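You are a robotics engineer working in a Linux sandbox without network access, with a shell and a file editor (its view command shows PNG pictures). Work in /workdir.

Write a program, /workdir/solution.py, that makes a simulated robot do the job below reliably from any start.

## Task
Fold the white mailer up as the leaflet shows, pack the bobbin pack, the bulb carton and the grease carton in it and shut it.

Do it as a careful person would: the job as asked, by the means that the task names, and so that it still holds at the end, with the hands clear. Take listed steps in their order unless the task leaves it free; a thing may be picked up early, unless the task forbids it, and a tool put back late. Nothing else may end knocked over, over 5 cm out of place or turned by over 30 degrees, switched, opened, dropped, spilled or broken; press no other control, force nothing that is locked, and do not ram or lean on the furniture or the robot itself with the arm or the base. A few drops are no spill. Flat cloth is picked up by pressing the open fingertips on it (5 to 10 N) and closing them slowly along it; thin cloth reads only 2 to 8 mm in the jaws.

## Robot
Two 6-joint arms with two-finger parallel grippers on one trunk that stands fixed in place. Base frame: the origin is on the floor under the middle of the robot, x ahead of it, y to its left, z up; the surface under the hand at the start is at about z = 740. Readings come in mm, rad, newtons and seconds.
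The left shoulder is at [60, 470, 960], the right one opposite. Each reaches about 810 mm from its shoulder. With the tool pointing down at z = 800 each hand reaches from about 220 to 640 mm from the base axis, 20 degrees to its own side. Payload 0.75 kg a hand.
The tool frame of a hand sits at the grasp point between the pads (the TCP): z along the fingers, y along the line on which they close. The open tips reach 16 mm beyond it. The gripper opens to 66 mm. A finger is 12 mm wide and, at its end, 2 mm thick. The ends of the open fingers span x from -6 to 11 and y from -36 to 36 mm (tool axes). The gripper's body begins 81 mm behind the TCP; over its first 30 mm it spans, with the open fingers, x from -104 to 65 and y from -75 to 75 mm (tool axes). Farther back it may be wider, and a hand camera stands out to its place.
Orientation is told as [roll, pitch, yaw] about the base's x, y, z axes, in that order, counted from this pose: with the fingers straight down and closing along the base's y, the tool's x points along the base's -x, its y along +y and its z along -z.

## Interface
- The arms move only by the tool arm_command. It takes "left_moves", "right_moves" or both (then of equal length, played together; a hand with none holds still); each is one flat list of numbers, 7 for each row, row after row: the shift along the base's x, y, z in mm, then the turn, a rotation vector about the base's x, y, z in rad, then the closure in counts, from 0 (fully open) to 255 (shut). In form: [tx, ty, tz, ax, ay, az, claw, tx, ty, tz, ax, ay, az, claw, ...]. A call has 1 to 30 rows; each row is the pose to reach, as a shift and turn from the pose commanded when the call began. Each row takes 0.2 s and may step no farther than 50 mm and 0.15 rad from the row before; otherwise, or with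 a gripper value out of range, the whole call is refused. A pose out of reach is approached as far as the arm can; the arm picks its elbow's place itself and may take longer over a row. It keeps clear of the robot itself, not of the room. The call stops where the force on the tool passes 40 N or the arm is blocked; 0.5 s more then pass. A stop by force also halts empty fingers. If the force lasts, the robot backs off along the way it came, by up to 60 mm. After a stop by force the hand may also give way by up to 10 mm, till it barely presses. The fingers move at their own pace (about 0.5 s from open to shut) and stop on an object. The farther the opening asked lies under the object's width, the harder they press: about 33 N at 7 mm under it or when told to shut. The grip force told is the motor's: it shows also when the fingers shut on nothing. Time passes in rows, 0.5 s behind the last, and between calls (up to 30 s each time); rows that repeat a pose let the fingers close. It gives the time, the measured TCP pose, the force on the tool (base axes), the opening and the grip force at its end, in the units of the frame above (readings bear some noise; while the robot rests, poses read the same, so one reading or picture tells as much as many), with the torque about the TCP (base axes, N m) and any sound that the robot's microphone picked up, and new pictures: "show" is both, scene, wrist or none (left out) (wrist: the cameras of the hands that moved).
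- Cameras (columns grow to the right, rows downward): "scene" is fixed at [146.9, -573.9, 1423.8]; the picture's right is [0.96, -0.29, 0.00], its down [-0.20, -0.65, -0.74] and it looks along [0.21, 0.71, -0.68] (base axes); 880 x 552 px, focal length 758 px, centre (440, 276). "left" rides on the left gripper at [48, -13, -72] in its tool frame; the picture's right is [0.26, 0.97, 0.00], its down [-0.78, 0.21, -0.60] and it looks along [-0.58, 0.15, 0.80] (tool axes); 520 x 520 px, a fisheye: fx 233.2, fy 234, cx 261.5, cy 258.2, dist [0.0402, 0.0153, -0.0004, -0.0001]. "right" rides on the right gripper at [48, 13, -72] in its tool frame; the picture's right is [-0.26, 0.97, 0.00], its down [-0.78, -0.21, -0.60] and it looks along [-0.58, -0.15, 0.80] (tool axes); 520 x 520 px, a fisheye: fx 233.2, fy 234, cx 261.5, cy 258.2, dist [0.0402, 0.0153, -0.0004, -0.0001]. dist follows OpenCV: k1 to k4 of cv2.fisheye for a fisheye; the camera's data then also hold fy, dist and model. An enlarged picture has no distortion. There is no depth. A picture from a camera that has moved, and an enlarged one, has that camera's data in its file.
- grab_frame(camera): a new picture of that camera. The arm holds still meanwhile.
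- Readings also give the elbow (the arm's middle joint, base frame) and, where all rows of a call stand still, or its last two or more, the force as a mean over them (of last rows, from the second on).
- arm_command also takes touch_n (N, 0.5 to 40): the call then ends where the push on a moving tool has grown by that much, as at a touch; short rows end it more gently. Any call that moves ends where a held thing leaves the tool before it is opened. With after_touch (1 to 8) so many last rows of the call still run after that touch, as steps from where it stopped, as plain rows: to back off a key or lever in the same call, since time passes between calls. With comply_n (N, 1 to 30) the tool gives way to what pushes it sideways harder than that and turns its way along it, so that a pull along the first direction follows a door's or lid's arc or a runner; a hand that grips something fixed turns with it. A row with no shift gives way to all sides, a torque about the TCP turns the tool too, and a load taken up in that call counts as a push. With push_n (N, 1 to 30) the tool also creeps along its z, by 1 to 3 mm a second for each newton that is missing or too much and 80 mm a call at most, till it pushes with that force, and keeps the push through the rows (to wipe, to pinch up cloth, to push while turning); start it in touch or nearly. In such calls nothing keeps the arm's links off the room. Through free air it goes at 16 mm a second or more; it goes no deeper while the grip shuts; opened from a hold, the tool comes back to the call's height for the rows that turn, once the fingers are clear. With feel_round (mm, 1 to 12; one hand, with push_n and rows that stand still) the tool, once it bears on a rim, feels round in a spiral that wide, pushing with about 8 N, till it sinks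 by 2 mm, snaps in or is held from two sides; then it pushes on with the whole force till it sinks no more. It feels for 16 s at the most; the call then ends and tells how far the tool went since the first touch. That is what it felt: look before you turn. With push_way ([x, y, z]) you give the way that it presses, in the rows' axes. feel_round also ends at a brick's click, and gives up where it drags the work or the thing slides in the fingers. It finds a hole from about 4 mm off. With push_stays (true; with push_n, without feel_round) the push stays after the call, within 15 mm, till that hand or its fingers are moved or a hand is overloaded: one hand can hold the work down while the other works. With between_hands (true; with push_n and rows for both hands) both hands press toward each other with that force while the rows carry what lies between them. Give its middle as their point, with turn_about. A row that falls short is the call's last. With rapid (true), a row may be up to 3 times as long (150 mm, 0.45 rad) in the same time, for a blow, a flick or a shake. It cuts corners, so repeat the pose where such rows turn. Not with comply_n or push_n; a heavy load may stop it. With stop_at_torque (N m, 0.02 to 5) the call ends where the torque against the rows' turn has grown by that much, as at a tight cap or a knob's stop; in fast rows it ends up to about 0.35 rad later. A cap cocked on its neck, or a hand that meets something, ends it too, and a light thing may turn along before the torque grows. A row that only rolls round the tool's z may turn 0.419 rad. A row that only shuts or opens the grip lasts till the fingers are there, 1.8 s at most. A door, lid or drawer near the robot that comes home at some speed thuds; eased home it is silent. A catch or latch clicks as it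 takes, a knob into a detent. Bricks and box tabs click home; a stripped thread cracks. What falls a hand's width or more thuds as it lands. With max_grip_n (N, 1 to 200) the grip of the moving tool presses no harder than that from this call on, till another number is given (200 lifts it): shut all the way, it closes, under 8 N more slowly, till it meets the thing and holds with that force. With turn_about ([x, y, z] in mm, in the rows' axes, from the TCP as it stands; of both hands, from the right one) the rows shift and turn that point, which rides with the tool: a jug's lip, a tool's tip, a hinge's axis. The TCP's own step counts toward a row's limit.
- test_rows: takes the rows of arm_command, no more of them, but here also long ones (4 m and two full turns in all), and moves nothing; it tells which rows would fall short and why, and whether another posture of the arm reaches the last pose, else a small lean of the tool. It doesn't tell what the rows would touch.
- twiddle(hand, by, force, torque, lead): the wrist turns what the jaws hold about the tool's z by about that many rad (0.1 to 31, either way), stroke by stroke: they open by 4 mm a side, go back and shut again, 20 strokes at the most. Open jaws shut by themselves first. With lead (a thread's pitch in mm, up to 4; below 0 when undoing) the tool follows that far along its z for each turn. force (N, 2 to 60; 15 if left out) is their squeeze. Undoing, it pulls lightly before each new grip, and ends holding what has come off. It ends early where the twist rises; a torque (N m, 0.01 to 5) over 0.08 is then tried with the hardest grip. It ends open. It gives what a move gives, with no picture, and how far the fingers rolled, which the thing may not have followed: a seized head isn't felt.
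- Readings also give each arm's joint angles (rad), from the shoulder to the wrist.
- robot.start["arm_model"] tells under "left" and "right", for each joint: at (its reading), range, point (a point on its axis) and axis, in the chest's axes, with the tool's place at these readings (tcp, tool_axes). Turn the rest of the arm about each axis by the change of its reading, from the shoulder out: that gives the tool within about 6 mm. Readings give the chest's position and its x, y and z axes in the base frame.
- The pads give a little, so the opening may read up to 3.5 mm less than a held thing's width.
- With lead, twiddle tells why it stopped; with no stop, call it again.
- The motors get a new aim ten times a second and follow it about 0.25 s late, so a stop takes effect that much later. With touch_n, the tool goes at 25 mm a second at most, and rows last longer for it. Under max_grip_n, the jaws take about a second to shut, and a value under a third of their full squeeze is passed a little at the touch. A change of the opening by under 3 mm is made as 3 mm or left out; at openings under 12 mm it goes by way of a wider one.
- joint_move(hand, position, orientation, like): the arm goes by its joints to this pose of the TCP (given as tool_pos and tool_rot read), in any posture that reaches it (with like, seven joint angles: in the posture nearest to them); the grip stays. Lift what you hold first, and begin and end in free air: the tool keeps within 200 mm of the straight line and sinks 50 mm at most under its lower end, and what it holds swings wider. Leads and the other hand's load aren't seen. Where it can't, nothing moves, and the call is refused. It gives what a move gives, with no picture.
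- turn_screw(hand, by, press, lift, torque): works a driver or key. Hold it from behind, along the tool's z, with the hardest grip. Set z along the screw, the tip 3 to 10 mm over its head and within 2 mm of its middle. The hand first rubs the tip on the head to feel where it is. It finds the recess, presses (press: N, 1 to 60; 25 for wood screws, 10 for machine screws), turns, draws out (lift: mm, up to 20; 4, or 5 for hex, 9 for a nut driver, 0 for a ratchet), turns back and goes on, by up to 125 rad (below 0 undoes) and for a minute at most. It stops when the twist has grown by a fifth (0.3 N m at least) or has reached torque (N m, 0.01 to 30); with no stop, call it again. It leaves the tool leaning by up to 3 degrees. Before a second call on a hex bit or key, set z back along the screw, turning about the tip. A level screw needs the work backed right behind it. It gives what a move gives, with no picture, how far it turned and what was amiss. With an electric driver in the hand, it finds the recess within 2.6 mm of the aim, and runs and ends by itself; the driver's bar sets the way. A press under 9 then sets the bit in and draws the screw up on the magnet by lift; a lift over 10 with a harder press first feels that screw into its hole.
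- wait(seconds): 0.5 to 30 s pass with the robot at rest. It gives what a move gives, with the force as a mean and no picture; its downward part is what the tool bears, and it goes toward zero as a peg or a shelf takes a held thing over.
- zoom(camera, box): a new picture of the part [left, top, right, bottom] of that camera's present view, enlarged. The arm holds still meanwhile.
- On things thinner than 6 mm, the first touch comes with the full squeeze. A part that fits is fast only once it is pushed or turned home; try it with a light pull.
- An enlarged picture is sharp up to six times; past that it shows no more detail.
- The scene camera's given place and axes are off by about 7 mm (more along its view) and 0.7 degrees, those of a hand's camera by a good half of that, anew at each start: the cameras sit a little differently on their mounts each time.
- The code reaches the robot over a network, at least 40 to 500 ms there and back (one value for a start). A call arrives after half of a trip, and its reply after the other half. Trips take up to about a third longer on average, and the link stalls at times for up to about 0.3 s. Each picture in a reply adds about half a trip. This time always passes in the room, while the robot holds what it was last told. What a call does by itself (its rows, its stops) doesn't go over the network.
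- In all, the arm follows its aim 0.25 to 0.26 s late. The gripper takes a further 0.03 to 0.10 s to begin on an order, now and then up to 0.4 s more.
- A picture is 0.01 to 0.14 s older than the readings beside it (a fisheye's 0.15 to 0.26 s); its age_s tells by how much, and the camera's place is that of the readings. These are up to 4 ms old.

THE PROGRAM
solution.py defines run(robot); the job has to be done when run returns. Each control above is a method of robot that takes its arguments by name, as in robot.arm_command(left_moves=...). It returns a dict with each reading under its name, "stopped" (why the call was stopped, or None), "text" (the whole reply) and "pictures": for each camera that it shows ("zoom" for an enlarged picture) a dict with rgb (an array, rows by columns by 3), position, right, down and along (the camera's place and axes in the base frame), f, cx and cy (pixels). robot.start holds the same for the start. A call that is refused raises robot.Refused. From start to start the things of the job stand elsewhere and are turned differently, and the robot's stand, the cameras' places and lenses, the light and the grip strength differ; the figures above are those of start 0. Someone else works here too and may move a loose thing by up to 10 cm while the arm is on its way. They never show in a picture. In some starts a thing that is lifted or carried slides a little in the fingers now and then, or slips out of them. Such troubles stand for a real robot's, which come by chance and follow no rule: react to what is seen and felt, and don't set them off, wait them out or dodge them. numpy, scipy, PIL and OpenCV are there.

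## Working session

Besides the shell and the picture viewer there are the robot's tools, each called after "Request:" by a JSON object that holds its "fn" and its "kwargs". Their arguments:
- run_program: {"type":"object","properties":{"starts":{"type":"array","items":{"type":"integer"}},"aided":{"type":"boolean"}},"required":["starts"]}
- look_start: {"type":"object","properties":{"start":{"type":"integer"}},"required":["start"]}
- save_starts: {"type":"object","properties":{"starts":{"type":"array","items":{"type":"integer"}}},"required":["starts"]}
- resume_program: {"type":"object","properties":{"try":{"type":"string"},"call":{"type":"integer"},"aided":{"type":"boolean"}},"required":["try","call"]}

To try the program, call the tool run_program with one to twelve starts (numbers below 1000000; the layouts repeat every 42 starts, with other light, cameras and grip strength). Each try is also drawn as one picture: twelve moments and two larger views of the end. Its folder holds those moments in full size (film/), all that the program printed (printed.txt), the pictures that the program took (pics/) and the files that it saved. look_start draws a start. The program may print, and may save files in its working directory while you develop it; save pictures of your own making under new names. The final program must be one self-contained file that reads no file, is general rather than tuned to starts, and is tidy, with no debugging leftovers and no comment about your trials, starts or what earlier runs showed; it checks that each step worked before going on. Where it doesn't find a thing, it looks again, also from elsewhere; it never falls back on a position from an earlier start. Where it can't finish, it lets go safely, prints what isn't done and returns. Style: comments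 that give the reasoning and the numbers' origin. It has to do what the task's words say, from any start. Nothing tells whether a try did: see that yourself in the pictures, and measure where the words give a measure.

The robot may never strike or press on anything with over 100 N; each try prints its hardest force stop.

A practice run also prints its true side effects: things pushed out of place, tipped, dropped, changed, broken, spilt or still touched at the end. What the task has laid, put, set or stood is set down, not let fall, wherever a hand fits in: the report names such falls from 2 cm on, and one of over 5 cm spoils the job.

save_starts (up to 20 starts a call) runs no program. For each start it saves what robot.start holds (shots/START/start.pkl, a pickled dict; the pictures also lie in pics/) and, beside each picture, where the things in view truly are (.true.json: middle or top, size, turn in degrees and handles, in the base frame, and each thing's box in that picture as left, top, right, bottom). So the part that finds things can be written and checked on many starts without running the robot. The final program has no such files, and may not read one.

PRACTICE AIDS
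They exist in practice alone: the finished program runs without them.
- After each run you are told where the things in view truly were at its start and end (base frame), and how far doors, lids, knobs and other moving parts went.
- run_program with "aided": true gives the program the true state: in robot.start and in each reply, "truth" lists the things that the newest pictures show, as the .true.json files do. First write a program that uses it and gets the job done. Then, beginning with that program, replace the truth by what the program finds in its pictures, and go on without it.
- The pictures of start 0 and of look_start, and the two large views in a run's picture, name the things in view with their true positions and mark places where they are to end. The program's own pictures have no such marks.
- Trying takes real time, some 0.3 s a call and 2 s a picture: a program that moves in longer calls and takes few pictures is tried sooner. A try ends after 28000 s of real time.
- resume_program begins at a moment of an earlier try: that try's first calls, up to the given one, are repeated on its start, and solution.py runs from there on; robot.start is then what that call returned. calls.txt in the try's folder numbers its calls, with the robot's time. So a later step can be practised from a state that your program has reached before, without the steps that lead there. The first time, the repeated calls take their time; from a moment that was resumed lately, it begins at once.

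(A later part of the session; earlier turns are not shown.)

```bash
cd /workdir && cat src/p1_core.py src/p2_mailer.py
```

```text
"""Fold a one-piece card mailer as its leaflet shows, pack three cartons in it and shut it.

The arms' readings are some degrees off, so both arms are first calibrated on pictures of the flat blank. A model of
the mailer (its place and the angle of each crease) is then fitted to the hand cameras' pictures before and after each
fold: the strokes are laid out in the model's frame, and the same fit tells whether the fold has held. A step that has
not worked raises Unfinished; the hands then get clear, look again from above and redo it.

Lengths are in mm, forces in N and angles in degrees, but those of the joints in rad.
"""
from collections import namedtuple
from contextlib import suppress
from functools import partial
from itertools import chain

import cv2
import numpy as np
from scipy.optimize import least_squares, minimize
from scipy.spatial import cKDTree
from scipy.spatial.transform import Rotation

HANDS = ("left", "right")
X, Y, Z = np.eye(3)


# ---------------------------------------------------------------- geometry

def vec(*values):
    return np.array(values, float)


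def unit(v):
    return np.asarray(v, float) / np.linalg.norm(v)


def turn(v):
    """Rotation matrix of a rotation vector (Rodrigues)."""
    angle = np.sqrt(v[0] * v[0] + v[1] * v[1] + v[2] * v[2])
    if angle < 1e-12:
        return np.eye(3)
    k = np.array([[0, -v[2], v[1]], [v[2], 0, -v[0]], [-v[1], v[0], 0]]) / angle
    return np.eye(3) + np.sin(angle) * k + (1 - np.cos(angle)) * (k @ k)


def about(axis, degrees):
    return turn(unit(axis) * np.radians(degrees))


def cos(degrees):
    return np.cos(np.radians(degrees))


def sin(degrees):
    return np.sin(np.radians(degrees))


def compass(degrees):
    return vec(cos(degrees), sin(degrees), 0)


def rotvec(matrix):
    return Rotation.from_matrix(matrix).as_rotvec()


def tool_axes(reading):
    """Columns: the tool's x, y, z for a [roll, pitch, yaw] reading."""
    return Rotation.from_euler("xyz", reading).as_matrix() @ np.diag([-1.0, 1.0, -1.0])


def camera_axes(picture):
    axes = np.column_stack([picture[k] for k in ("right", "down", "along")])
    return Rotation.from_matrix(axes).as_matrix()


def pointing(way, side):
    """Tool axes with the fingers along `way` and the camera toward `side`."""
    z = unit(way)
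    x = unit(side - z * (z @ side))
    return np.column_stack([x, np.cross(z, x), z])


def leaning(azimuth, lean, camera):
    """Tool axes of a hand whose body leans toward one compass direction and has its camera toward another."""
    return pointing(-Z - np.tan(np.radians(lean)) * compass(azimuth), compass(camera))


# ---------------------------------------------------------------- arms

class Unfinished(Exception):
    """A step has not worked."""


JOINTS = [0, 1, 3, 4, 5, 6]      # the third of the seven readings is a dummy
TIP = vec(2.3, 0, 16)            # between the fingertips, in tool axes (from the robot's description)
WRIST = vec(0, 0, -199.75)       # where the last three axes meet (from the arm model)
HAND_LENGTH = 216                # from the wrist to the fingertips
# The stretched arm spans 595 mm to the wrist. Near the shoulder's axis a small step needs a large swing.
REACH, CRAMP = 585, 185
# The joints' give, measured as commanded less read angles: a dead band of friction (rad), which in the shoulder
# grows by a share of the sag, and a sag under load (rad per N m). Commands lead by both, so the tool keeps its path.
SLACK = vec(4.7, 2, 9, 3.2, 2.8, 6.3) * 1e-3
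LOADED_SLACK = vec(0, 0.56, 0, 0, 0, 0)
SAG = vec(5.5, 2.75, 2.9, 11.5, 11.5, 14) * 1e-3
ROW_TURN = 0.11                  # of the 0.15 rad that a row may turn; the rest is for that lead
# Place of the fingertips, tool axes, gap between the fingers, and the force with which the tips are to press.
Goal = namedtuple("Goal", "tip rot gap push", defaults=[np.zeros(3)])

# The hand's shape, measured in pictures of one hand taken by the other: cross sections
# (distance behind the fingertips, x from, x to, y from, y to) in tool axes.
FINGER = [(0, -5.2, 5.2, 0, 1.5), (54, -25, 14, 5, 25), (56, -26, 25, 5, 26), (76, -31, 25, 7, 26),
          (92, -21, 15, 7, 26)]
BLOCKS = [[(90, -40, 25, -78, 78), (120, -40, 25, -78, 78)],          # the fingers' rail
          [(110, -118, -30, -27, 27), (160, -118, -30, -27, 27)],     # the unused depth camera
          [(120, -32, 32, -34, 34), (240, -32, 32, -34, 34)],         # motors
          [(88, 25, 65, -25, 25), (112, 25, 65, -25, 25)]]            # the fisheye


def solid(front, back):
    """Points that fill the piece between two cross sections."""
    points = []
    for t in np.linspace(0, 1, 2 + int((back[0] - front[0]) / 12)):
        depth, x0, x1, y0, y1 = vec(*front) * (1 - t) + vec(*back) * t
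        points += [(x, y, -depth) for x in np.linspace(x0, x1, 2 + int((x1 - x0) / 20))
                   for y in np.linspace(y0, y1, 2 + int((y1 - y0) / 20))]
    return np.array(points)


FINGER_PIECES = [solid(*pair) for pair in zip(FINGER, FINGER[1:])]
BLOCK_PIECES = [solid(*pair) for pair in BLOCKS]
BALL = 40 * np.vstack([np.eye(3), -np.eye(3)])       # an arm's link round a point of its middle


def hand_pieces(tip, rot, gap):
    """The hand as a list of convex clouds of points; the fisheye comes last."""
    fingers = [(piece + Y * gap / 2) * (1, side, 1) for side in (1, -1) for piece in FINGER_PIECES]
    return [piece @ rot.T + tip for piece in fingers + BLOCK_PIECES]


class Arm:
    """One arm: its chain, its calibration and what it was last told."""

    def __init__(self, name, start):
        model = start["arm_model"][name]
        chest = vec(*start["chest position"])
        self.name = name
        self.rest = vec(*model["at"])[JOINTS]
        self.limits = np.array(model["range"])[JOINTS]
        self.points = np.array(model["point"])[JOINTS] + chest
        self.axes = np.array([unit(model["axis"][j]) for j in JOINTS])
        self.tcp = vec(*model["tcp"]) + chest
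        self.frame = Rotation.from_matrix(np.array(model["tool_axes"]).T).as_matrix()
        self.offsets = np.zeros(6)       # true joint angles less the readings
        self.mount = np.zeros(6)         # the camera's shift and turn, in its own axes
        self.white = None                # how white card looks to the camera
        self.gap = start[name + "_grip_width"]
        self.push = np.zeros(3)
        self.q = self.rest.copy()
        self.read(start)
        self.lag = np.zeros(6)           # where in its slack each joint's command stands
        self.order = self.q + self.sag(self.q)       # the command that stands
        self.aim = self.q.copy()         # where the last path was to end
        picture = start["pictures"][name]
        _, _, tcp, rot = self.chain(self.q)
        self.lens = (rot.T @ (picture["position"] - tcp), rot.T @ camera_axes(picture))

    def chain(self, q):
        """Joint points, joint axes, TCP and tool axes at the angles q."""
        rot, shift = np.eye(3), np.zeros(3)
        points, axes = np.empty((6, 3)), np.empty((6, 3))
        for j in range(6):
            points[j], axes[j] = rot @ self.points[j] + shift, rot @ self.axes[j]
            rot = rot @ turn(self.axes[j] * (q[j] - self.rest[j]))
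            shift = points[j] - rot @ self.points[j]
        return points, axes, rot @ self.tcp + shift, rot @ self.frame

    def load(self, q):
        """Gravity's torque on each joint; the links' masses (kg) are those that explain the sag."""
        points, axes, tcp, rot = self.chain(q)
        masses = [(1, 0.79, points[1] + 0.75 * (points[2] - points[1])),
                  (2, 0.32, (points[2] + points[3]) / 2), (3, 0.41, (points[3] + points[4]) / 2),
                  (5, 0.70, tcp + rot @ vec(-20, 0, -100))]
        return vec(*[sum(np.cross(at - points[j], vec(0, 0, -9.81e-3 * kg)) @ axes[j]
                         for last, kg, at in masses if last >= j) for j in range(6)])

    def sag(self, q, push=None):
        """How far each joint's command must lie ahead to bear the arm and to push."""
        torque = -self.load(q)
        if push is not None:
            points, axes, tcp, rot = self.chain(q)
            torque += np.cross(axes, tcp + rot @ TIP - points) @ push / 1000
        return SAG * torque

    def read(self, reply):
        """Joint angles from the TCP reading, which is finer than their own."""
        coarse = vec(*reply[self.name + "_joint angles"])[JOINTS]
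        points, axes, tcp, rot = self.chain(coarse)
        miss = vec(*reply[self.name + "_tool_pos"]) - tcp
        jac = np.cross(axes, tcp - points).T
        self.q = coarse + jac.T @ np.linalg.solve(jac @ jac.T + 100 * np.eye(3), miss)
        self.width = reply[self.name + "_grip_width"]
        self.force = vec(*reply[self.name + "_wrist_force"])

    def pose(self, q=None):
        """True place of the fingertips and true tool axes."""
        _, _, tcp, rot = self.chain((self.q if q is None else q) + self.offsets)
        return tcp + rot @ TIP, rot

    def links(self, q):
        """Points along the middle of the upper arm and of the forearm, which are about 80 mm thick."""
        joints = self.chain(q + self.offsets)[0]
        return np.vstack([np.linspace(a, b, 10) for a, b in (joints[1:3], joints[2:5:2])])

    def reach(self, target, lever, q):
        """Turn the first three joints of q till the point `lever` of the tool is on the target."""
        q = q.copy()
        for _ in range(40):
            points, axes, tcp, rot = self.chain(q + self.offsets)
            at = tcp + rot @ lever
            if np.abs(target - at).max() < 0.01:
                return q
            step = np.linalg.lstsq(np.cross(axes[:3], at - points[:3]).T, target - at, rcond=None)[0]
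            q[:3] += step * min(1, 0.3 / np.abs(step).max())
        raise Unfinished(f"the {self.name} arm cannot reach {np.round(target)}")

    def angles(self, tip, rot):
        """Joint readings that put the fingertips there, with the elbow up and the wrist unwound."""
        q = self.reach(tip + rot @ (WRIST - TIP), WRIST, self.rest)
        q[3:] = -self.offsets[3:]
        _, axes, _, straight = self.chain(q + self.offsets)
        sense = np.sign(axes[3] @ straight[:, 2])
        q[3:] += Rotation.from_matrix(straight.T @ rot).as_euler("ZYZ") * vec(sense, 1, sense)
        q = self.reach(tip, TIP, q)
        if (q < self.limits[:, 0]).any() or (q > self.limits[:, 1]).any():
            raise Unfinished(f"the {self.name} arm's joints do not allow the pose at {np.round(tip)}")
        return q

    def camera(self, q, offsets=None, mount=None):
        """True place and axes of the hand's camera."""
        offsets = self.offsets if offsets is None else offsets
        mount = self.mount if mount is None else mount
        _, _, tcp, rot = self.chain(q + offsets)
        return tcp + rot @ (self.lens[0] + self.lens[1] @ mount[:3]), rot @ self.lens[1] @ turn(mount[3:])

    def leg(self, old_q, old, q, new, count, straight):
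        """Steps of (angles, gap, push) from one goal to the next.

        The wrist's joints turn evenly, which never winds one up; with `straight` the others keep the tips on a line.
        """
        steps = []
        for t in np.arange(1, count + 1) / count:
            between = old_q + t * (q - old_q)
            if straight:
                between = self.reach(old.tip + t * (new.tip - old.tip), TIP, between)
            steps.append((between, old.gap + t * (new.gap - old.gap), old.push + t * (new.push - old.push)))
        return steps

    def cut(self, old_q, old, q, new, pace):
        """How many rows a leg needs, and whether it can go straight without stretching or cramping the arm."""
        try:
            angles = [step[0] for step in self.leg(old_q, old, q, new, 8, True)]
            straight = min(map(self.latitude, angles)) > min(10, self.latitude(old_q) - 5, self.latitude(q) - 5)
        except Unfinished:
            straight = False
        if not straight:
            angles = np.linspace(old_q, q, 9)[1:]
        angles = np.array([old_q, *angles])
        stride = np.linalg.norm(np.diff([self.pose(between)[0] for between in angles], axis=0), axis=1).max()
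        swing = np.abs(np.diff(angles, axis=0)).sum(1).max()
        return max(1, 8 * stride / pace, 8 * swing / ROW_TURN, np.linalg.norm(new.push - old.push) / 5), straight

    def span(self, q):
        """The wrist's distance from the shoulder."""
        points, _, tcp, rot = self.chain(q)
        return np.linalg.norm(tcp + rot @ WRIST - points[1])

    def latitude(self, q):
        """How far the wrist is from being too far from the shoulder, or too near its axis."""
        points, _, tcp, rot = self.chain(q)
        return min(REACH + 10 - self.span(q), np.linalg.norm((tcp + rot @ WRIST - points[0])[:2]) - CRAMP)

    def rows(self, steps):
        """Rows of one call that lead the joints through (angles, gap, push) steps."""
        _, _, tcp0, rot0 = self.chain(self.order)
        rows = []
        for q, gap, push in steps:
            # A joint's command takes up the slack on the side to which the joint moves or pushes.
            ahead = self.sag(q, push)
            strain, slack = ahead - self.sag(q), SLACK + LOADED_SLACK * np.abs(ahead)
            self.lag = np.clip(self.lag + 8 * (q - self.aim), -slack, slack)
            self.lag = np.where(np.abs(strain) > slack, slack * np.sign(strain), self.lag)
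            self.aim, self.gap, self.push = q, gap, push
            self.order = q + ahead + self.lag
            _, _, tcp, rot = self.chain(self.order)
            claw = np.clip(255 * (1 - gap / 66), 0, 255)
            rows += [*(tcp - tcp0), *rotvec(rot @ rot0.T), round(claw)]
        return [float(v) for v in rows]

    def take_stock(self, before):
        """After a free move: the command is whatever explains the readings."""
        sag = self.sag(self.q)
        slack = SLACK + LOADED_SLACK * np.abs(sag)
        driven = (np.abs(self.q - before) > 3e-3) & (np.abs(self.lag) >= 0.9 * slack)
        self.lag = np.where(driven, self.lag, np.clip(self.order - sag - self.q, -slack, slack))
        self.aim, self.push = self.q.copy(), np.zeros(3)
        self.order = self.q + sag + self.lag


class Rig:
    """Both arms, moved along paths of (fingertip place, tool axes, gap)."""

    def __init__(self, robot):
        self.robot = robot
        self.arms = {name: Arm(name, robot.start) for name in HANDS}
        self.reply, self.clicks = robot.start, 0

    def note(self, reply):
        self.reply = reply
        self.clicks += str(reply.get("heard")).count("click")
        for arm in self.arms.values():
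            arm.read(reply)

    def plan(self, paths, pace, touching):
        """Cut the paths into rows of at most `pace` mm; the hands keep in step."""
        plans = {name: [] for name in paths}
        last = {name: (arm.aim, Goal(*arm.pose(arm.aim), arm.gap, arm.push)) for name, arm in self.arms.items()}
        for k in range(max(map(len, paths.values()))):
            goals = {name: path[min(k, len(path) - 1)] for name, path in paths.items()}
            ends = {name: (self.arms[name].angles(goal.tip, goal.rot), goal) for name, goal in goals.items()}
            if touching and any(np.abs(ends[name][0] - last[name][0]).max() > 1.8 for name in paths):
                raise Unfinished("the wrist would have to unwind in the middle of the work")
            cuts = {name: self.arms[name].cut(*last[name], *ends[name], pace) for name in paths}
            count = int(np.ceil(max(rows for rows, _ in cuts.values()) - 0.01))
            for name, steps in plans.items():
                steps += self.arms[name].leg(*last[name], *ends[name], count, cuts[name][1])
            last = ends
        return plans

    def move(self, pace=28, touching=False, **options):
        """Follow left= and right= paths. Unless `touching`, the hands end in free air. False if a grip is lost."""
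        paths = {name: options.pop(name) for name in HANDS if name in options}
        paths = {name: path if isinstance(path, list) else [path] for name, path in paths.items()}
        plans = self.plan(paths, pace, touching)
        for first in range(0, len(next(iter(plans.values()))), 30):      # a call takes 30 rows
            before = {name: dict(vars(self.arms[name])) for name in plans}
            rows = {name + "_moves": self.arms[name].rows(steps[first:first + 30]) for name, steps in plans.items()}
            try:
                self.note(self.robot.arm_command(**rows, **options))
            except self.robot.Refused as refusal:
                for name in plans:
                    vars(self.arms[name]).update(before[name])
                raise Unfinished(f"a move was refused ({refusal})") from refusal
            stopped = self.reply["stopped"] or "out of reach" * ("out of reach" in self.reply["text"])
            if stopped or not touching:
                for name in plans:
                    self.arms[name].take_stock(before[name]["q"])
            if "held thing left" in stopped:
                return False
            if stopped:
                raise Unfinished(f"a move was cut short ({stopped[:70]})")
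        return True

    def settle(self, within=0.8, tries=4, **goals):
        """Nudge the hands onto their goals."""
        for _ in range(tries):
            off = {name: goal for name, goal in goals.items()
                   if np.linalg.norm(self.arms[name].pose()[0] - goal[0]) > within}
            if not off:
                break
            self.move(**off)

    def look(self, name):
        """A picture by one hand's camera, with both arms blanked out."""
        picture = self.robot.grab_frame(camera=name)["pictures"][name]
        return View(picture, self.arms[name], self.arms.values())


# ---------------------------------------------------------------- the mailer

TABLE = 740.0                    # from the robot's description
CARD = 3.0                       # thickness: the jaws' reading on one layer, with the pads' give
LEFT, RIGHT = -1, 1


def mirrored(half):
    return half + [(-x, y) for x, y in half[::-1]]


# The flat blank, traced from rectified pictures: x to its right, y toward its lid, from the middle of its bottom.
# name: (the panel it hangs on, a point of its crease, the way it points when flat, outline anticlockwise)
PANELS = {
    "base": (None, (0, 0), None, mirrored([(83.3, -54), (83.3, 54)])),
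    "front": ("base", (0, -54), -Y, mirrored([(0, -95.5), (7.4, -98.6), (10.5, -106), (80, -106), (80, -54)])),
    "back": ("base", (0, 54), Y, mirrored([(80, 54), (80, 107)])),
    "lid": ("back", (0, 107), Y, mirrored([(72.3, 107), (72.3, 211.5)])),
    "flap": ("lid", (0, 211.5), Y, mirrored([(67.3, 211.5), (67.3, 236), (65.6, 244.4), (60.9, 251.6), (53.7, 256.3),
                                             (45.3, 258)])),
}
EAR = [(80, 56.5), (126, 56.5), (129.3, 60), (129.3, 88), (104.5, 102.2), (80, 104.2)]
for _side in (LEFT, RIGHT):
    for _name, _parent, _x, _outline in [
            ("front ear", "front", 80, [(x, -y) for x, y in EAR[::-1]]),
            ("back ear", "back", 80, EAR),
            ("outer", "base", 83.3, [(83.3, -55), (136.4, -55), (136.4, 55), (83.3, 55)]),
            ("top", ("outer", _side), 136.4, [(136.4, -51.2), (143.1, -51.2), (143.1, 51.2), (136.4, 51.2)]),
            ("inner", ("top", _side), 143.1, [(143.1, -51), (193.4, -47.6), (193.4, -38), (196.2, -38), (196.2, -18),
                                              (193.4, -18), (193.4, 18), (196.2, 18), (196.2, 38), (193.4, 38),
                                              (193.4, 47.6), (143.1, 51)]),
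            ("wing", "lid", 72.3, [(72.3, 109.3), (80, 110.3), (88.5, 114.7), (100, 126), (108.7, 138.6), (115.7, 154),
                                   (115.7, 189.4), (72.3, 204.2)])]:
        PANELS[_name, _side] = (_parent, (_side * _x, 0), _side * X, [(_side * x, y) for x, y in _outline[::_side]])
NAMES = list(PANELS)
HINGES = NAMES[1:]
FLAT = dict.fromkeys(HINGES, 0.1)        # how far the creases of the unfolded blank may be off


def title(name):
    return f"{'left' if name[1] == LEFT else 'right'} {name[0]} panel" if isinstance(name, tuple) else f"{name} panel"


def lineage(name):
    return [] if name is None else [name] + lineage(PANELS[name][0])


# For each panel: the creases that it turns with.
CARRIES = np.array([[hinge in lineage(name) for hinge in HINGES] for name in NAMES])
GRID, CORNER = 0.5, vec(-200, -110)      # a chart of the blank that tells which panel a point is on
CHART = np.full((750, 800), -1, np.int32)
for _k, _panel in enumerate(PANELS.values()):
    cv2.fillPoly(CHART, [np.round((np.array(_panel[3]) - CORNER) / GRID).astype(np.int32)], _k)


def panel_at(points):
    """The number of the panel at points of the flat blank, or -1."""
    cells = np.round((points - CORNER) / GRID).clip(0, (799, 749)).astype(int)
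    return CHART[cells[..., 1], cells[..., 0]]


def trace_edges():
    """Points 4 mm apart on all outlines: place, outward normal, panel, and whether the card is cut there."""
    found = []
    for k, panel in enumerate(PANELS.values()):
        corners = np.array(panel[3], float)
        for a, b in zip(corners, np.roll(corners, -1, axis=0)):
            count = int(np.linalg.norm(b - a) / 4)
            for t in (np.arange(count) + 0.5) / count:
                point, out = a + t * (b - a), unit(b - a)[::-1] * (1, -1)
                found.append(((*point, CARD / 2), (*out, 0), k, panel_at(point + 0.9 * out) < 0))
    return map(np.array, zip(*found))


EDGE_POINT, EDGE_OUT, EDGE_PANEL, EDGE_CUT = trace_edges()
FACE_POINT = np.array([(x, y, CARD / 2) for x in range(-196, 197, 7) for y in range(-105, 258, 7)])
FACE_POINT = FACE_POINT[panel_at(FACE_POINT[:, :2]) >= 0]


class Mailer:
    """Where the mailer's bottom lies (x, y, yaw) and how far each crease is folded, in degrees."""

    def __init__(self, x, y, yaw, folds=()):
        self.site, self.origin, self.rot = vec(x, y, yaw), vec(x, y, TABLE), about(Z, yaw)
        self.folds = {**dict.fromkeys(HINGES, 0.0), **dict(folds)}

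    def at(self, site):
        return Mailer(*site, self.folds)

    def bent(self, folds):
        return Mailer(*self.site, {**self.folds, **folds})

    def nudged(self, change):
        return Mailer(*self.site + change[:3], {n: self.folds[n] + c for n, c in zip(HINGES, change[3:])})

    def world(self, points):
        return np.asarray(points, float) @ self.rot.T + self.origin

    def local(self, points):
        return (points - self.origin) @ self.rot

    def goal(self, tip, rot, gap, push=(0, 0, 0)):
        return Goal(self.world(tip), self.rot @ rot, gap, self.rot @ push)

    def frames(self):
        """Rotations and shifts that take the panels from the flat blank to their places in the room."""
        frames = {"base": (self.rot, self.origin)}
        for name in HINGES:
            parent, crease, way, _ = PANELS[name]
            rot, shift = frames[parent]
            own, crease = turn(vec(way[1], -way[0], 0) * np.radians(self.folds[name])), vec(*crease, CARD / 2)
            frames[name] = rot @ own, shift + rot @ (crease - own @ crease)
        return map(np.array, zip(*frames.values()))

    def placed(self, points, panels):
        rots, shifts = self.frames()
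        return np.einsum("nij,nj->ni", rots[panels], points) + shifts[panels]

    def outline(self):
        return self.placed(EDGE_POINT[EDGE_CUT], EDGE_PANEL[EDGE_CUT])

    def cloud(self):
        return np.vstack([self.outline(), self.placed(FACE_POINT, panel_at(FACE_POINT[:, :2]))])
```

```bash
cd /workdir && cat src/p5_cell.py
```

```text
# ---------------------------------------------------------------- getting about and looking

# y of the left and the right hand for a look from above; what one pair leaves hidden or far off, the next shows.
LOOKOUTS = [(260, -100), (130, -220), (380, -60)]


def hand_of(side):
    return HANDS[side == RIGHT]


def side_of(hand):
    return RIGHT if hand == "right" else LEFT


class Cell:
    """The robot with all that it knows of the room, and moves that keep clear of it."""

    def __init__(self, robot):
        self.robot, self.rig = robot, Rig(robot)
        self.arms = self.rig.arms
        self.box = self.table = None
        self.cartons = {}        # those that are not packed yet
        self.sittings = []       # the pictures of the flat blank, for calibration

    def gauge(self, hand, without=(), load=None, mailer=None):
        """A function of joint angles and gap: the room that is left round that arm, in mm.

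        The need grows from nothing at the fingertips to 14 mm at the hand's body, for what a few degrees of error
        make there; the forearm's middle needs 55 mm. `load` is a held thing, in tool axes.
        """
        arm, other = self.arms[hand], self.arms[hand_of(-side_of(hand))]
        things = {**self.cartons, "mailer": mailer or self.box}
        clouds = [thing.cloud() for name, thing in things.items() if thing and name not in without]
        tree = cKDTree(np.vstack([vec(0, 0, 0), *clouds, *([self.table.board] if self.table else [])]))
        partner = hand_pieces(*other.pose(), other.width) + [BALL + point for point in other.links(other.q)]
        partner = cKDTree(np.zeros((1, 3)) if "partner" in without else np.vstack(partner))

        def room(q, gap):
            tip, rot = arm.pose(q)
            own = np.vstack(hand_pieces(0, np.eye(3), gap) + ([] if load is None else [load]))
            points = np.vstack([own @ rot.T + tip, arm.links(q)[12:]])
            need = np.r_[np.clip(-0.13 * own[:, 2] - 1, 0, 14), [55] * 8]
            slab = points[:, ::2] - SLAB
            free = np.minimum.reduce([tree.query(points, distance_upper_bound=90)[0], points[:, 2] - TABLE + 4,
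                                      partner.query(points, distance_upper_bound=110)[0] - 12,
                                      np.linalg.norm(slab.clip(0), axis=1) + slab.max(1).clip(None, 0)])
            return (free - need).min()
        return room

    def ease(self, hand, goals, room):
        """The least room along some goals; nearness to a stretched arm, straight wrist or joint's end counts too."""
        arm, least = self.arms[hand], np.inf
        for goal in goals:
            try:
                q = arm.angles(goal.tip, goal.rot)
            except Unfinished:
                return -np.inf
            joints = min(q[4] - 0.25, (q - arm.limits[:, 0]).min(), (arm.limits[:, 1] - q).min())
            least = min(least, arm.latitude(q) / 2, 60 * joints, room(q, goal.gap))
        return least

    def here(self, hand):
        """The goal at which a hand's last path ended."""
        arm = self.arms[hand]
        return Goal(*arm.pose(arm.aim), arm.gap)

    def travel(self, hand, goal, without=(), load=None, pace=28):
        """Take a hand through free air to a goal, by the shortest of some detours that leaves room."""
        arm, room, aside = self.arms[hand], self.gauge(hand, without, load), -side_of(hand) * Y
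        ends = [(arm.aim, self.here(hand)), (arm.angles(goal.tip, goal.rot), goal)]
        tight = [room(q, end.gap) for q, end in ends]

        def spare(a, b):
            """Room beyond the 8 mm wanted on the way, or beyond what the ends themselves have."""
            rows, straight = arm.cut(*a, *b, 12)
            return min(room(q, gap) + 1 - min(8, *(t + 60 * np.abs(q - end[0]).sum() for t, end in zip(tight, ends)))
                       for q, gap, _ in arm.leg(*a, *b, int(rows) + 1, straight))

        def exits(q, end):
            """Ways out of a pose (up, back along the fingers, or to the hand's own side), with their lengths."""
            back, found = -end.rot[:, 2], [(0, (q, end))]
            for way in (40 * Z, 100 * Z, 200 * Z, 80 * back, 80 * back + 120 * Z, 120 * aside + 60 * Z,
                        100 * aside - 80 * X + 120 * Z, 150 * aside - 60 * X + 240 * Z):
                moved = end._replace(tip=end.tip + way)
                if self.ease(hand, [moved], room) > 0:
                    found.append((np.linalg.norm(way), (arm.angles(moved.tip, moved.rot), moved)))
            return found

        best, known = (spare(*ends), []), {}
        if best[0] < 0:
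            outs, ins = exits(*ends[0]), exits(*ends[1])
            for _, i, k in sorted((a[0] + b[0], i, k) for i, a in enumerate(outs) for k, b in enumerate(ins))[1:]:
                out, into = outs[i][1], ins[k][1]
                for key, leg in (((0, i), (ends[0], out)), ((1, k), (into, ends[1]))):
                    if key not in known:
                        known[key] = spare(*leg)
                least = min(known[0, i], known[1, k])
                if least > best[0]:
                    best = max(best, (min(least, spare(out, into)), [out[1], into[1]]), key=lambda way: way[0])
                if best[0] >= 0:
                    break
        if best[0] < -9:         # the wanted 8 mm and more are gone
            raise Unfinished(f"the {hand} hand has no free way to {np.round(goal.tip)}")
        self.rig.move(**{hand: best[1] + [goal]}, pace=pace)

    def withdraw(self, hand):
        """Out of the other hand's way, on its own side."""
        side, room = side_of(hand), self.gauge(hand)
        goals = [Goal(vec(x, 60 - side * out, TABLE + up), leaning(-90 * side, 12, 180), 66)
                 for x, out, up in ((330, 320, 190), (330, 360, 240), (290, 400, 280))]
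        goal = max(goals, key=lambda goal: min(10, self.ease(hand, [goal], room)))
        if np.linalg.norm(self.here(hand).tip - goal.tip) > 15:
            self.travel(hand, goal)

    def give_way(self, hand):
        """Get the other hand out of this one's way."""
        self.withdraw(hand_of(-side_of(hand)))

    # Goals below are tuples (tip, axes, gap[, push]) in the mailer's own frame.

    def fly(self, hand, goal, **options):
        self.travel(hand, self.box.goal(*goal), **options)

    def go(self, hand, *goals, **options):
        return self.rig.move(**{hand: [self.box.goal(*goal) for goal in goals]}, **options)

    def settle(self, hand, goal, **options):
        self.rig.settle(**{hand: self.box.goal(*goal)}, **options)

    def at(self, hand):
        return self.box.local(self.arms[hand].pose()[0])

    def axes(self, hand):
        return self.box.rot.T @ self.arms[hand].pose()[1]

    def choose(self, hand, paths, without=(), enough=4):
        """The first of some paths that leaves enough room, else the roomiest."""
        room = self.gauge(hand, without)
        return max(paths, key=lambda path: min(enough, self.ease(hand, [self.box.goal(*g) for g in path], room)))

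    def sweep(self, paths, chunk=3, pace=6, most=14):
        """Follow paths against a load, in short pieces; what a soft arm falls short by is added to the next piece."""
        bias = {hand: np.zeros(3) for hand in paths}
        for first in range(0, max(map(len, paths.values())), chunk):
            pieces = {hand: path[first:first + chunk] for hand, path in paths.items()}
            self.rig.move(**{hand: [self.box.goal(g[0] + bias[hand], *g[1:]) for g in piece]
                             for hand, piece in pieces.items()}, pace=pace, touching=True)
            for hand, piece in pieces.items():
                bias[hand] += 0.7 * (piece[-1][0] - self.at(hand))
                bias[hand] *= min(1, most / np.linalg.norm(bias[hand]))

    def lookout(self, y=(260, -100), leans=(0, 32)):
        """Views of the whole table from high up, first down at its front edge, then ahead at the leaflet."""
        views = []
        for lean in leans:
            goals = {hand: Goal(vec(300, across, 1050), leaning(180, lean, 180), 0) for hand, across in zip(HANDS, y)}
            for hand in sorted(HANDS, key=lambda hand: -self.ease(hand, [goals[hand]], self.gauge(hand))):
                if self.ease(hand, [goals[hand]], self.gauge(hand)) > -5:
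                    self.travel(hand, goals[hand])
            views += [self.rig.look(hand) for hand in HANDS]
        return views

    def viewpoints(self, hand, count):
        """Poses that show the blank with the joints set as differently as can be."""
        arm, room, options = self.arms[hand], self.gauge(hand), []
        target = self.box.world((0, 50, 0))
        if hand == "right":
            target[1] = min(target[1], 130)
        for azimuth, lean in [(0, 0)] + [(a, lean) for lean in (22, 42) for a in range(0, 360, 30)]:
            for camera in range(0, 360, 45):
                rot = leaning(azimuth, lean, camera)
                sight = rot @ unit((-0.3, 0, 1))         # between the camera's axis and the fingers
                for height in (180, 250) if sight[2] < -0.6 else ():
                    goal = Goal(target + sight * height / sight[2] - rot @ (arm.lens[0] - TIP), rot, 66)
                    if goal.tip[2] > TABLE + 70 and self.ease(hand, [goal], lambda q, gap: room(q, gap) - 30) > 8:
                        options.append((arm.angles(goal.tip, rot), goal))
                        break
        options = [(q, goal) for q, goal in options if abs(q[3]) < 2.2]
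        if not options:
            return []
        spread = np.array([q for q, _ in options]) * (3, 3, 3, 1, 2, 0.7)      # evens out the joints' ranges
        picks = [np.linalg.norm(spread - spread.mean(0), axis=1).argmin()]
        while len(picks) < min(count, len(spread)):
            picks.append(np.linalg.norm(spread[:, None] - spread[picks], axis=2).min(1).argmax())
        return [options[k][1] for k in sorted(picks, key=lambda k: spread[k, 5])]

    def sit(self, view, wobble):
        """Add a picture of the flat blank to those that the arms are calibrated by."""
        fit = locate([view], self.box, 36, 6, loose=FLAT, wobble=wobble)
        good = fit.hits.sum() > max(50, 0.6 * fit.tries.sum())
        if good:
            self.sittings[-1][1].extend(fit.matches)
        return good

    def portray(self, count=7):
        """Picture the flat blank from all sides with both hands, and calibrate the arms anew."""
        good = []
        for hand in HANDS:
            self.give_way(hand)
            for goal in self.viewpoints(hand, count):
                self.travel(hand, goal)
                good.append(self.sit(self.rig.look(hand), 2))
            whites = [view.white for _, matches in self.sittings for view, *_ in matches if view.arm.name == hand]
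            self.arms[hand].white = np.median(whites, axis=0) if whites else None
        box, blur, settings = calibrate(self.arms, self.sittings)
        if np.mean(good) < 0.6 or blur > 2.2:        # pictures of a blank that lay still agree to about a pixel
            self.sittings.pop()
            raise Unfinished("the pictures of the flat mailer do not agree")
        self.adopt(box, settings)

    def adopt(self, box, settings):
        """Take a calibration over."""
        self.box = box
        for arm, own in zip(self.arms.values(), settings):
            arm.offsets, arm.mount = own[:6], own[6:]

    def survey(self):
        """Find the blank, calibrate the arms on it, and map the table and the cartons."""
        middle = Mailer(380, 190, -90)       # of the search, which spans the arms' reach and every turn
        for across in LOOKOUTS:
            views = self.lookout(across)
            fit = max((locate([view], middle, 180, 180, loose=FLAT, wobble=3) for view in views[:3]), key=merit)
            if merit(fit) > 50:
                break
        else:
            raise Unfinished("the flat mailer is not in sight")
        self.box = Mailer(*fit.mailer.site)
        self.sittings = [(self.box, [])]
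        for view in views:
            self.sit(view, 3)
        self.adopt(*calibrate(self.arms, self.sittings)[::2])
        self.table = Table(views, self.box)
        self.portray()
        self.table = Table(views, self.box)          # once more, with the finer calibration
        self.find_cartons(CARTONS)

    def find_cartons(self, names, views=()):
        """Find cartons on the table, in the given views or else in new ones from several places."""
        missing = list(names)
        for across in (None, *LOOKOUTS):
            views = self.lookout(across) if across else views
            for name in list(missing):
                found = fit_carton(views, name)
                if found and found[1] > 0.4:         # a carton in full view scores 0.7 or more
                    self.cartons[name] = found[0]
                    missing.remove(name)
            if not missing:
                return
        raise Unfinished(f"the {missing[0]} is not in sight")
```

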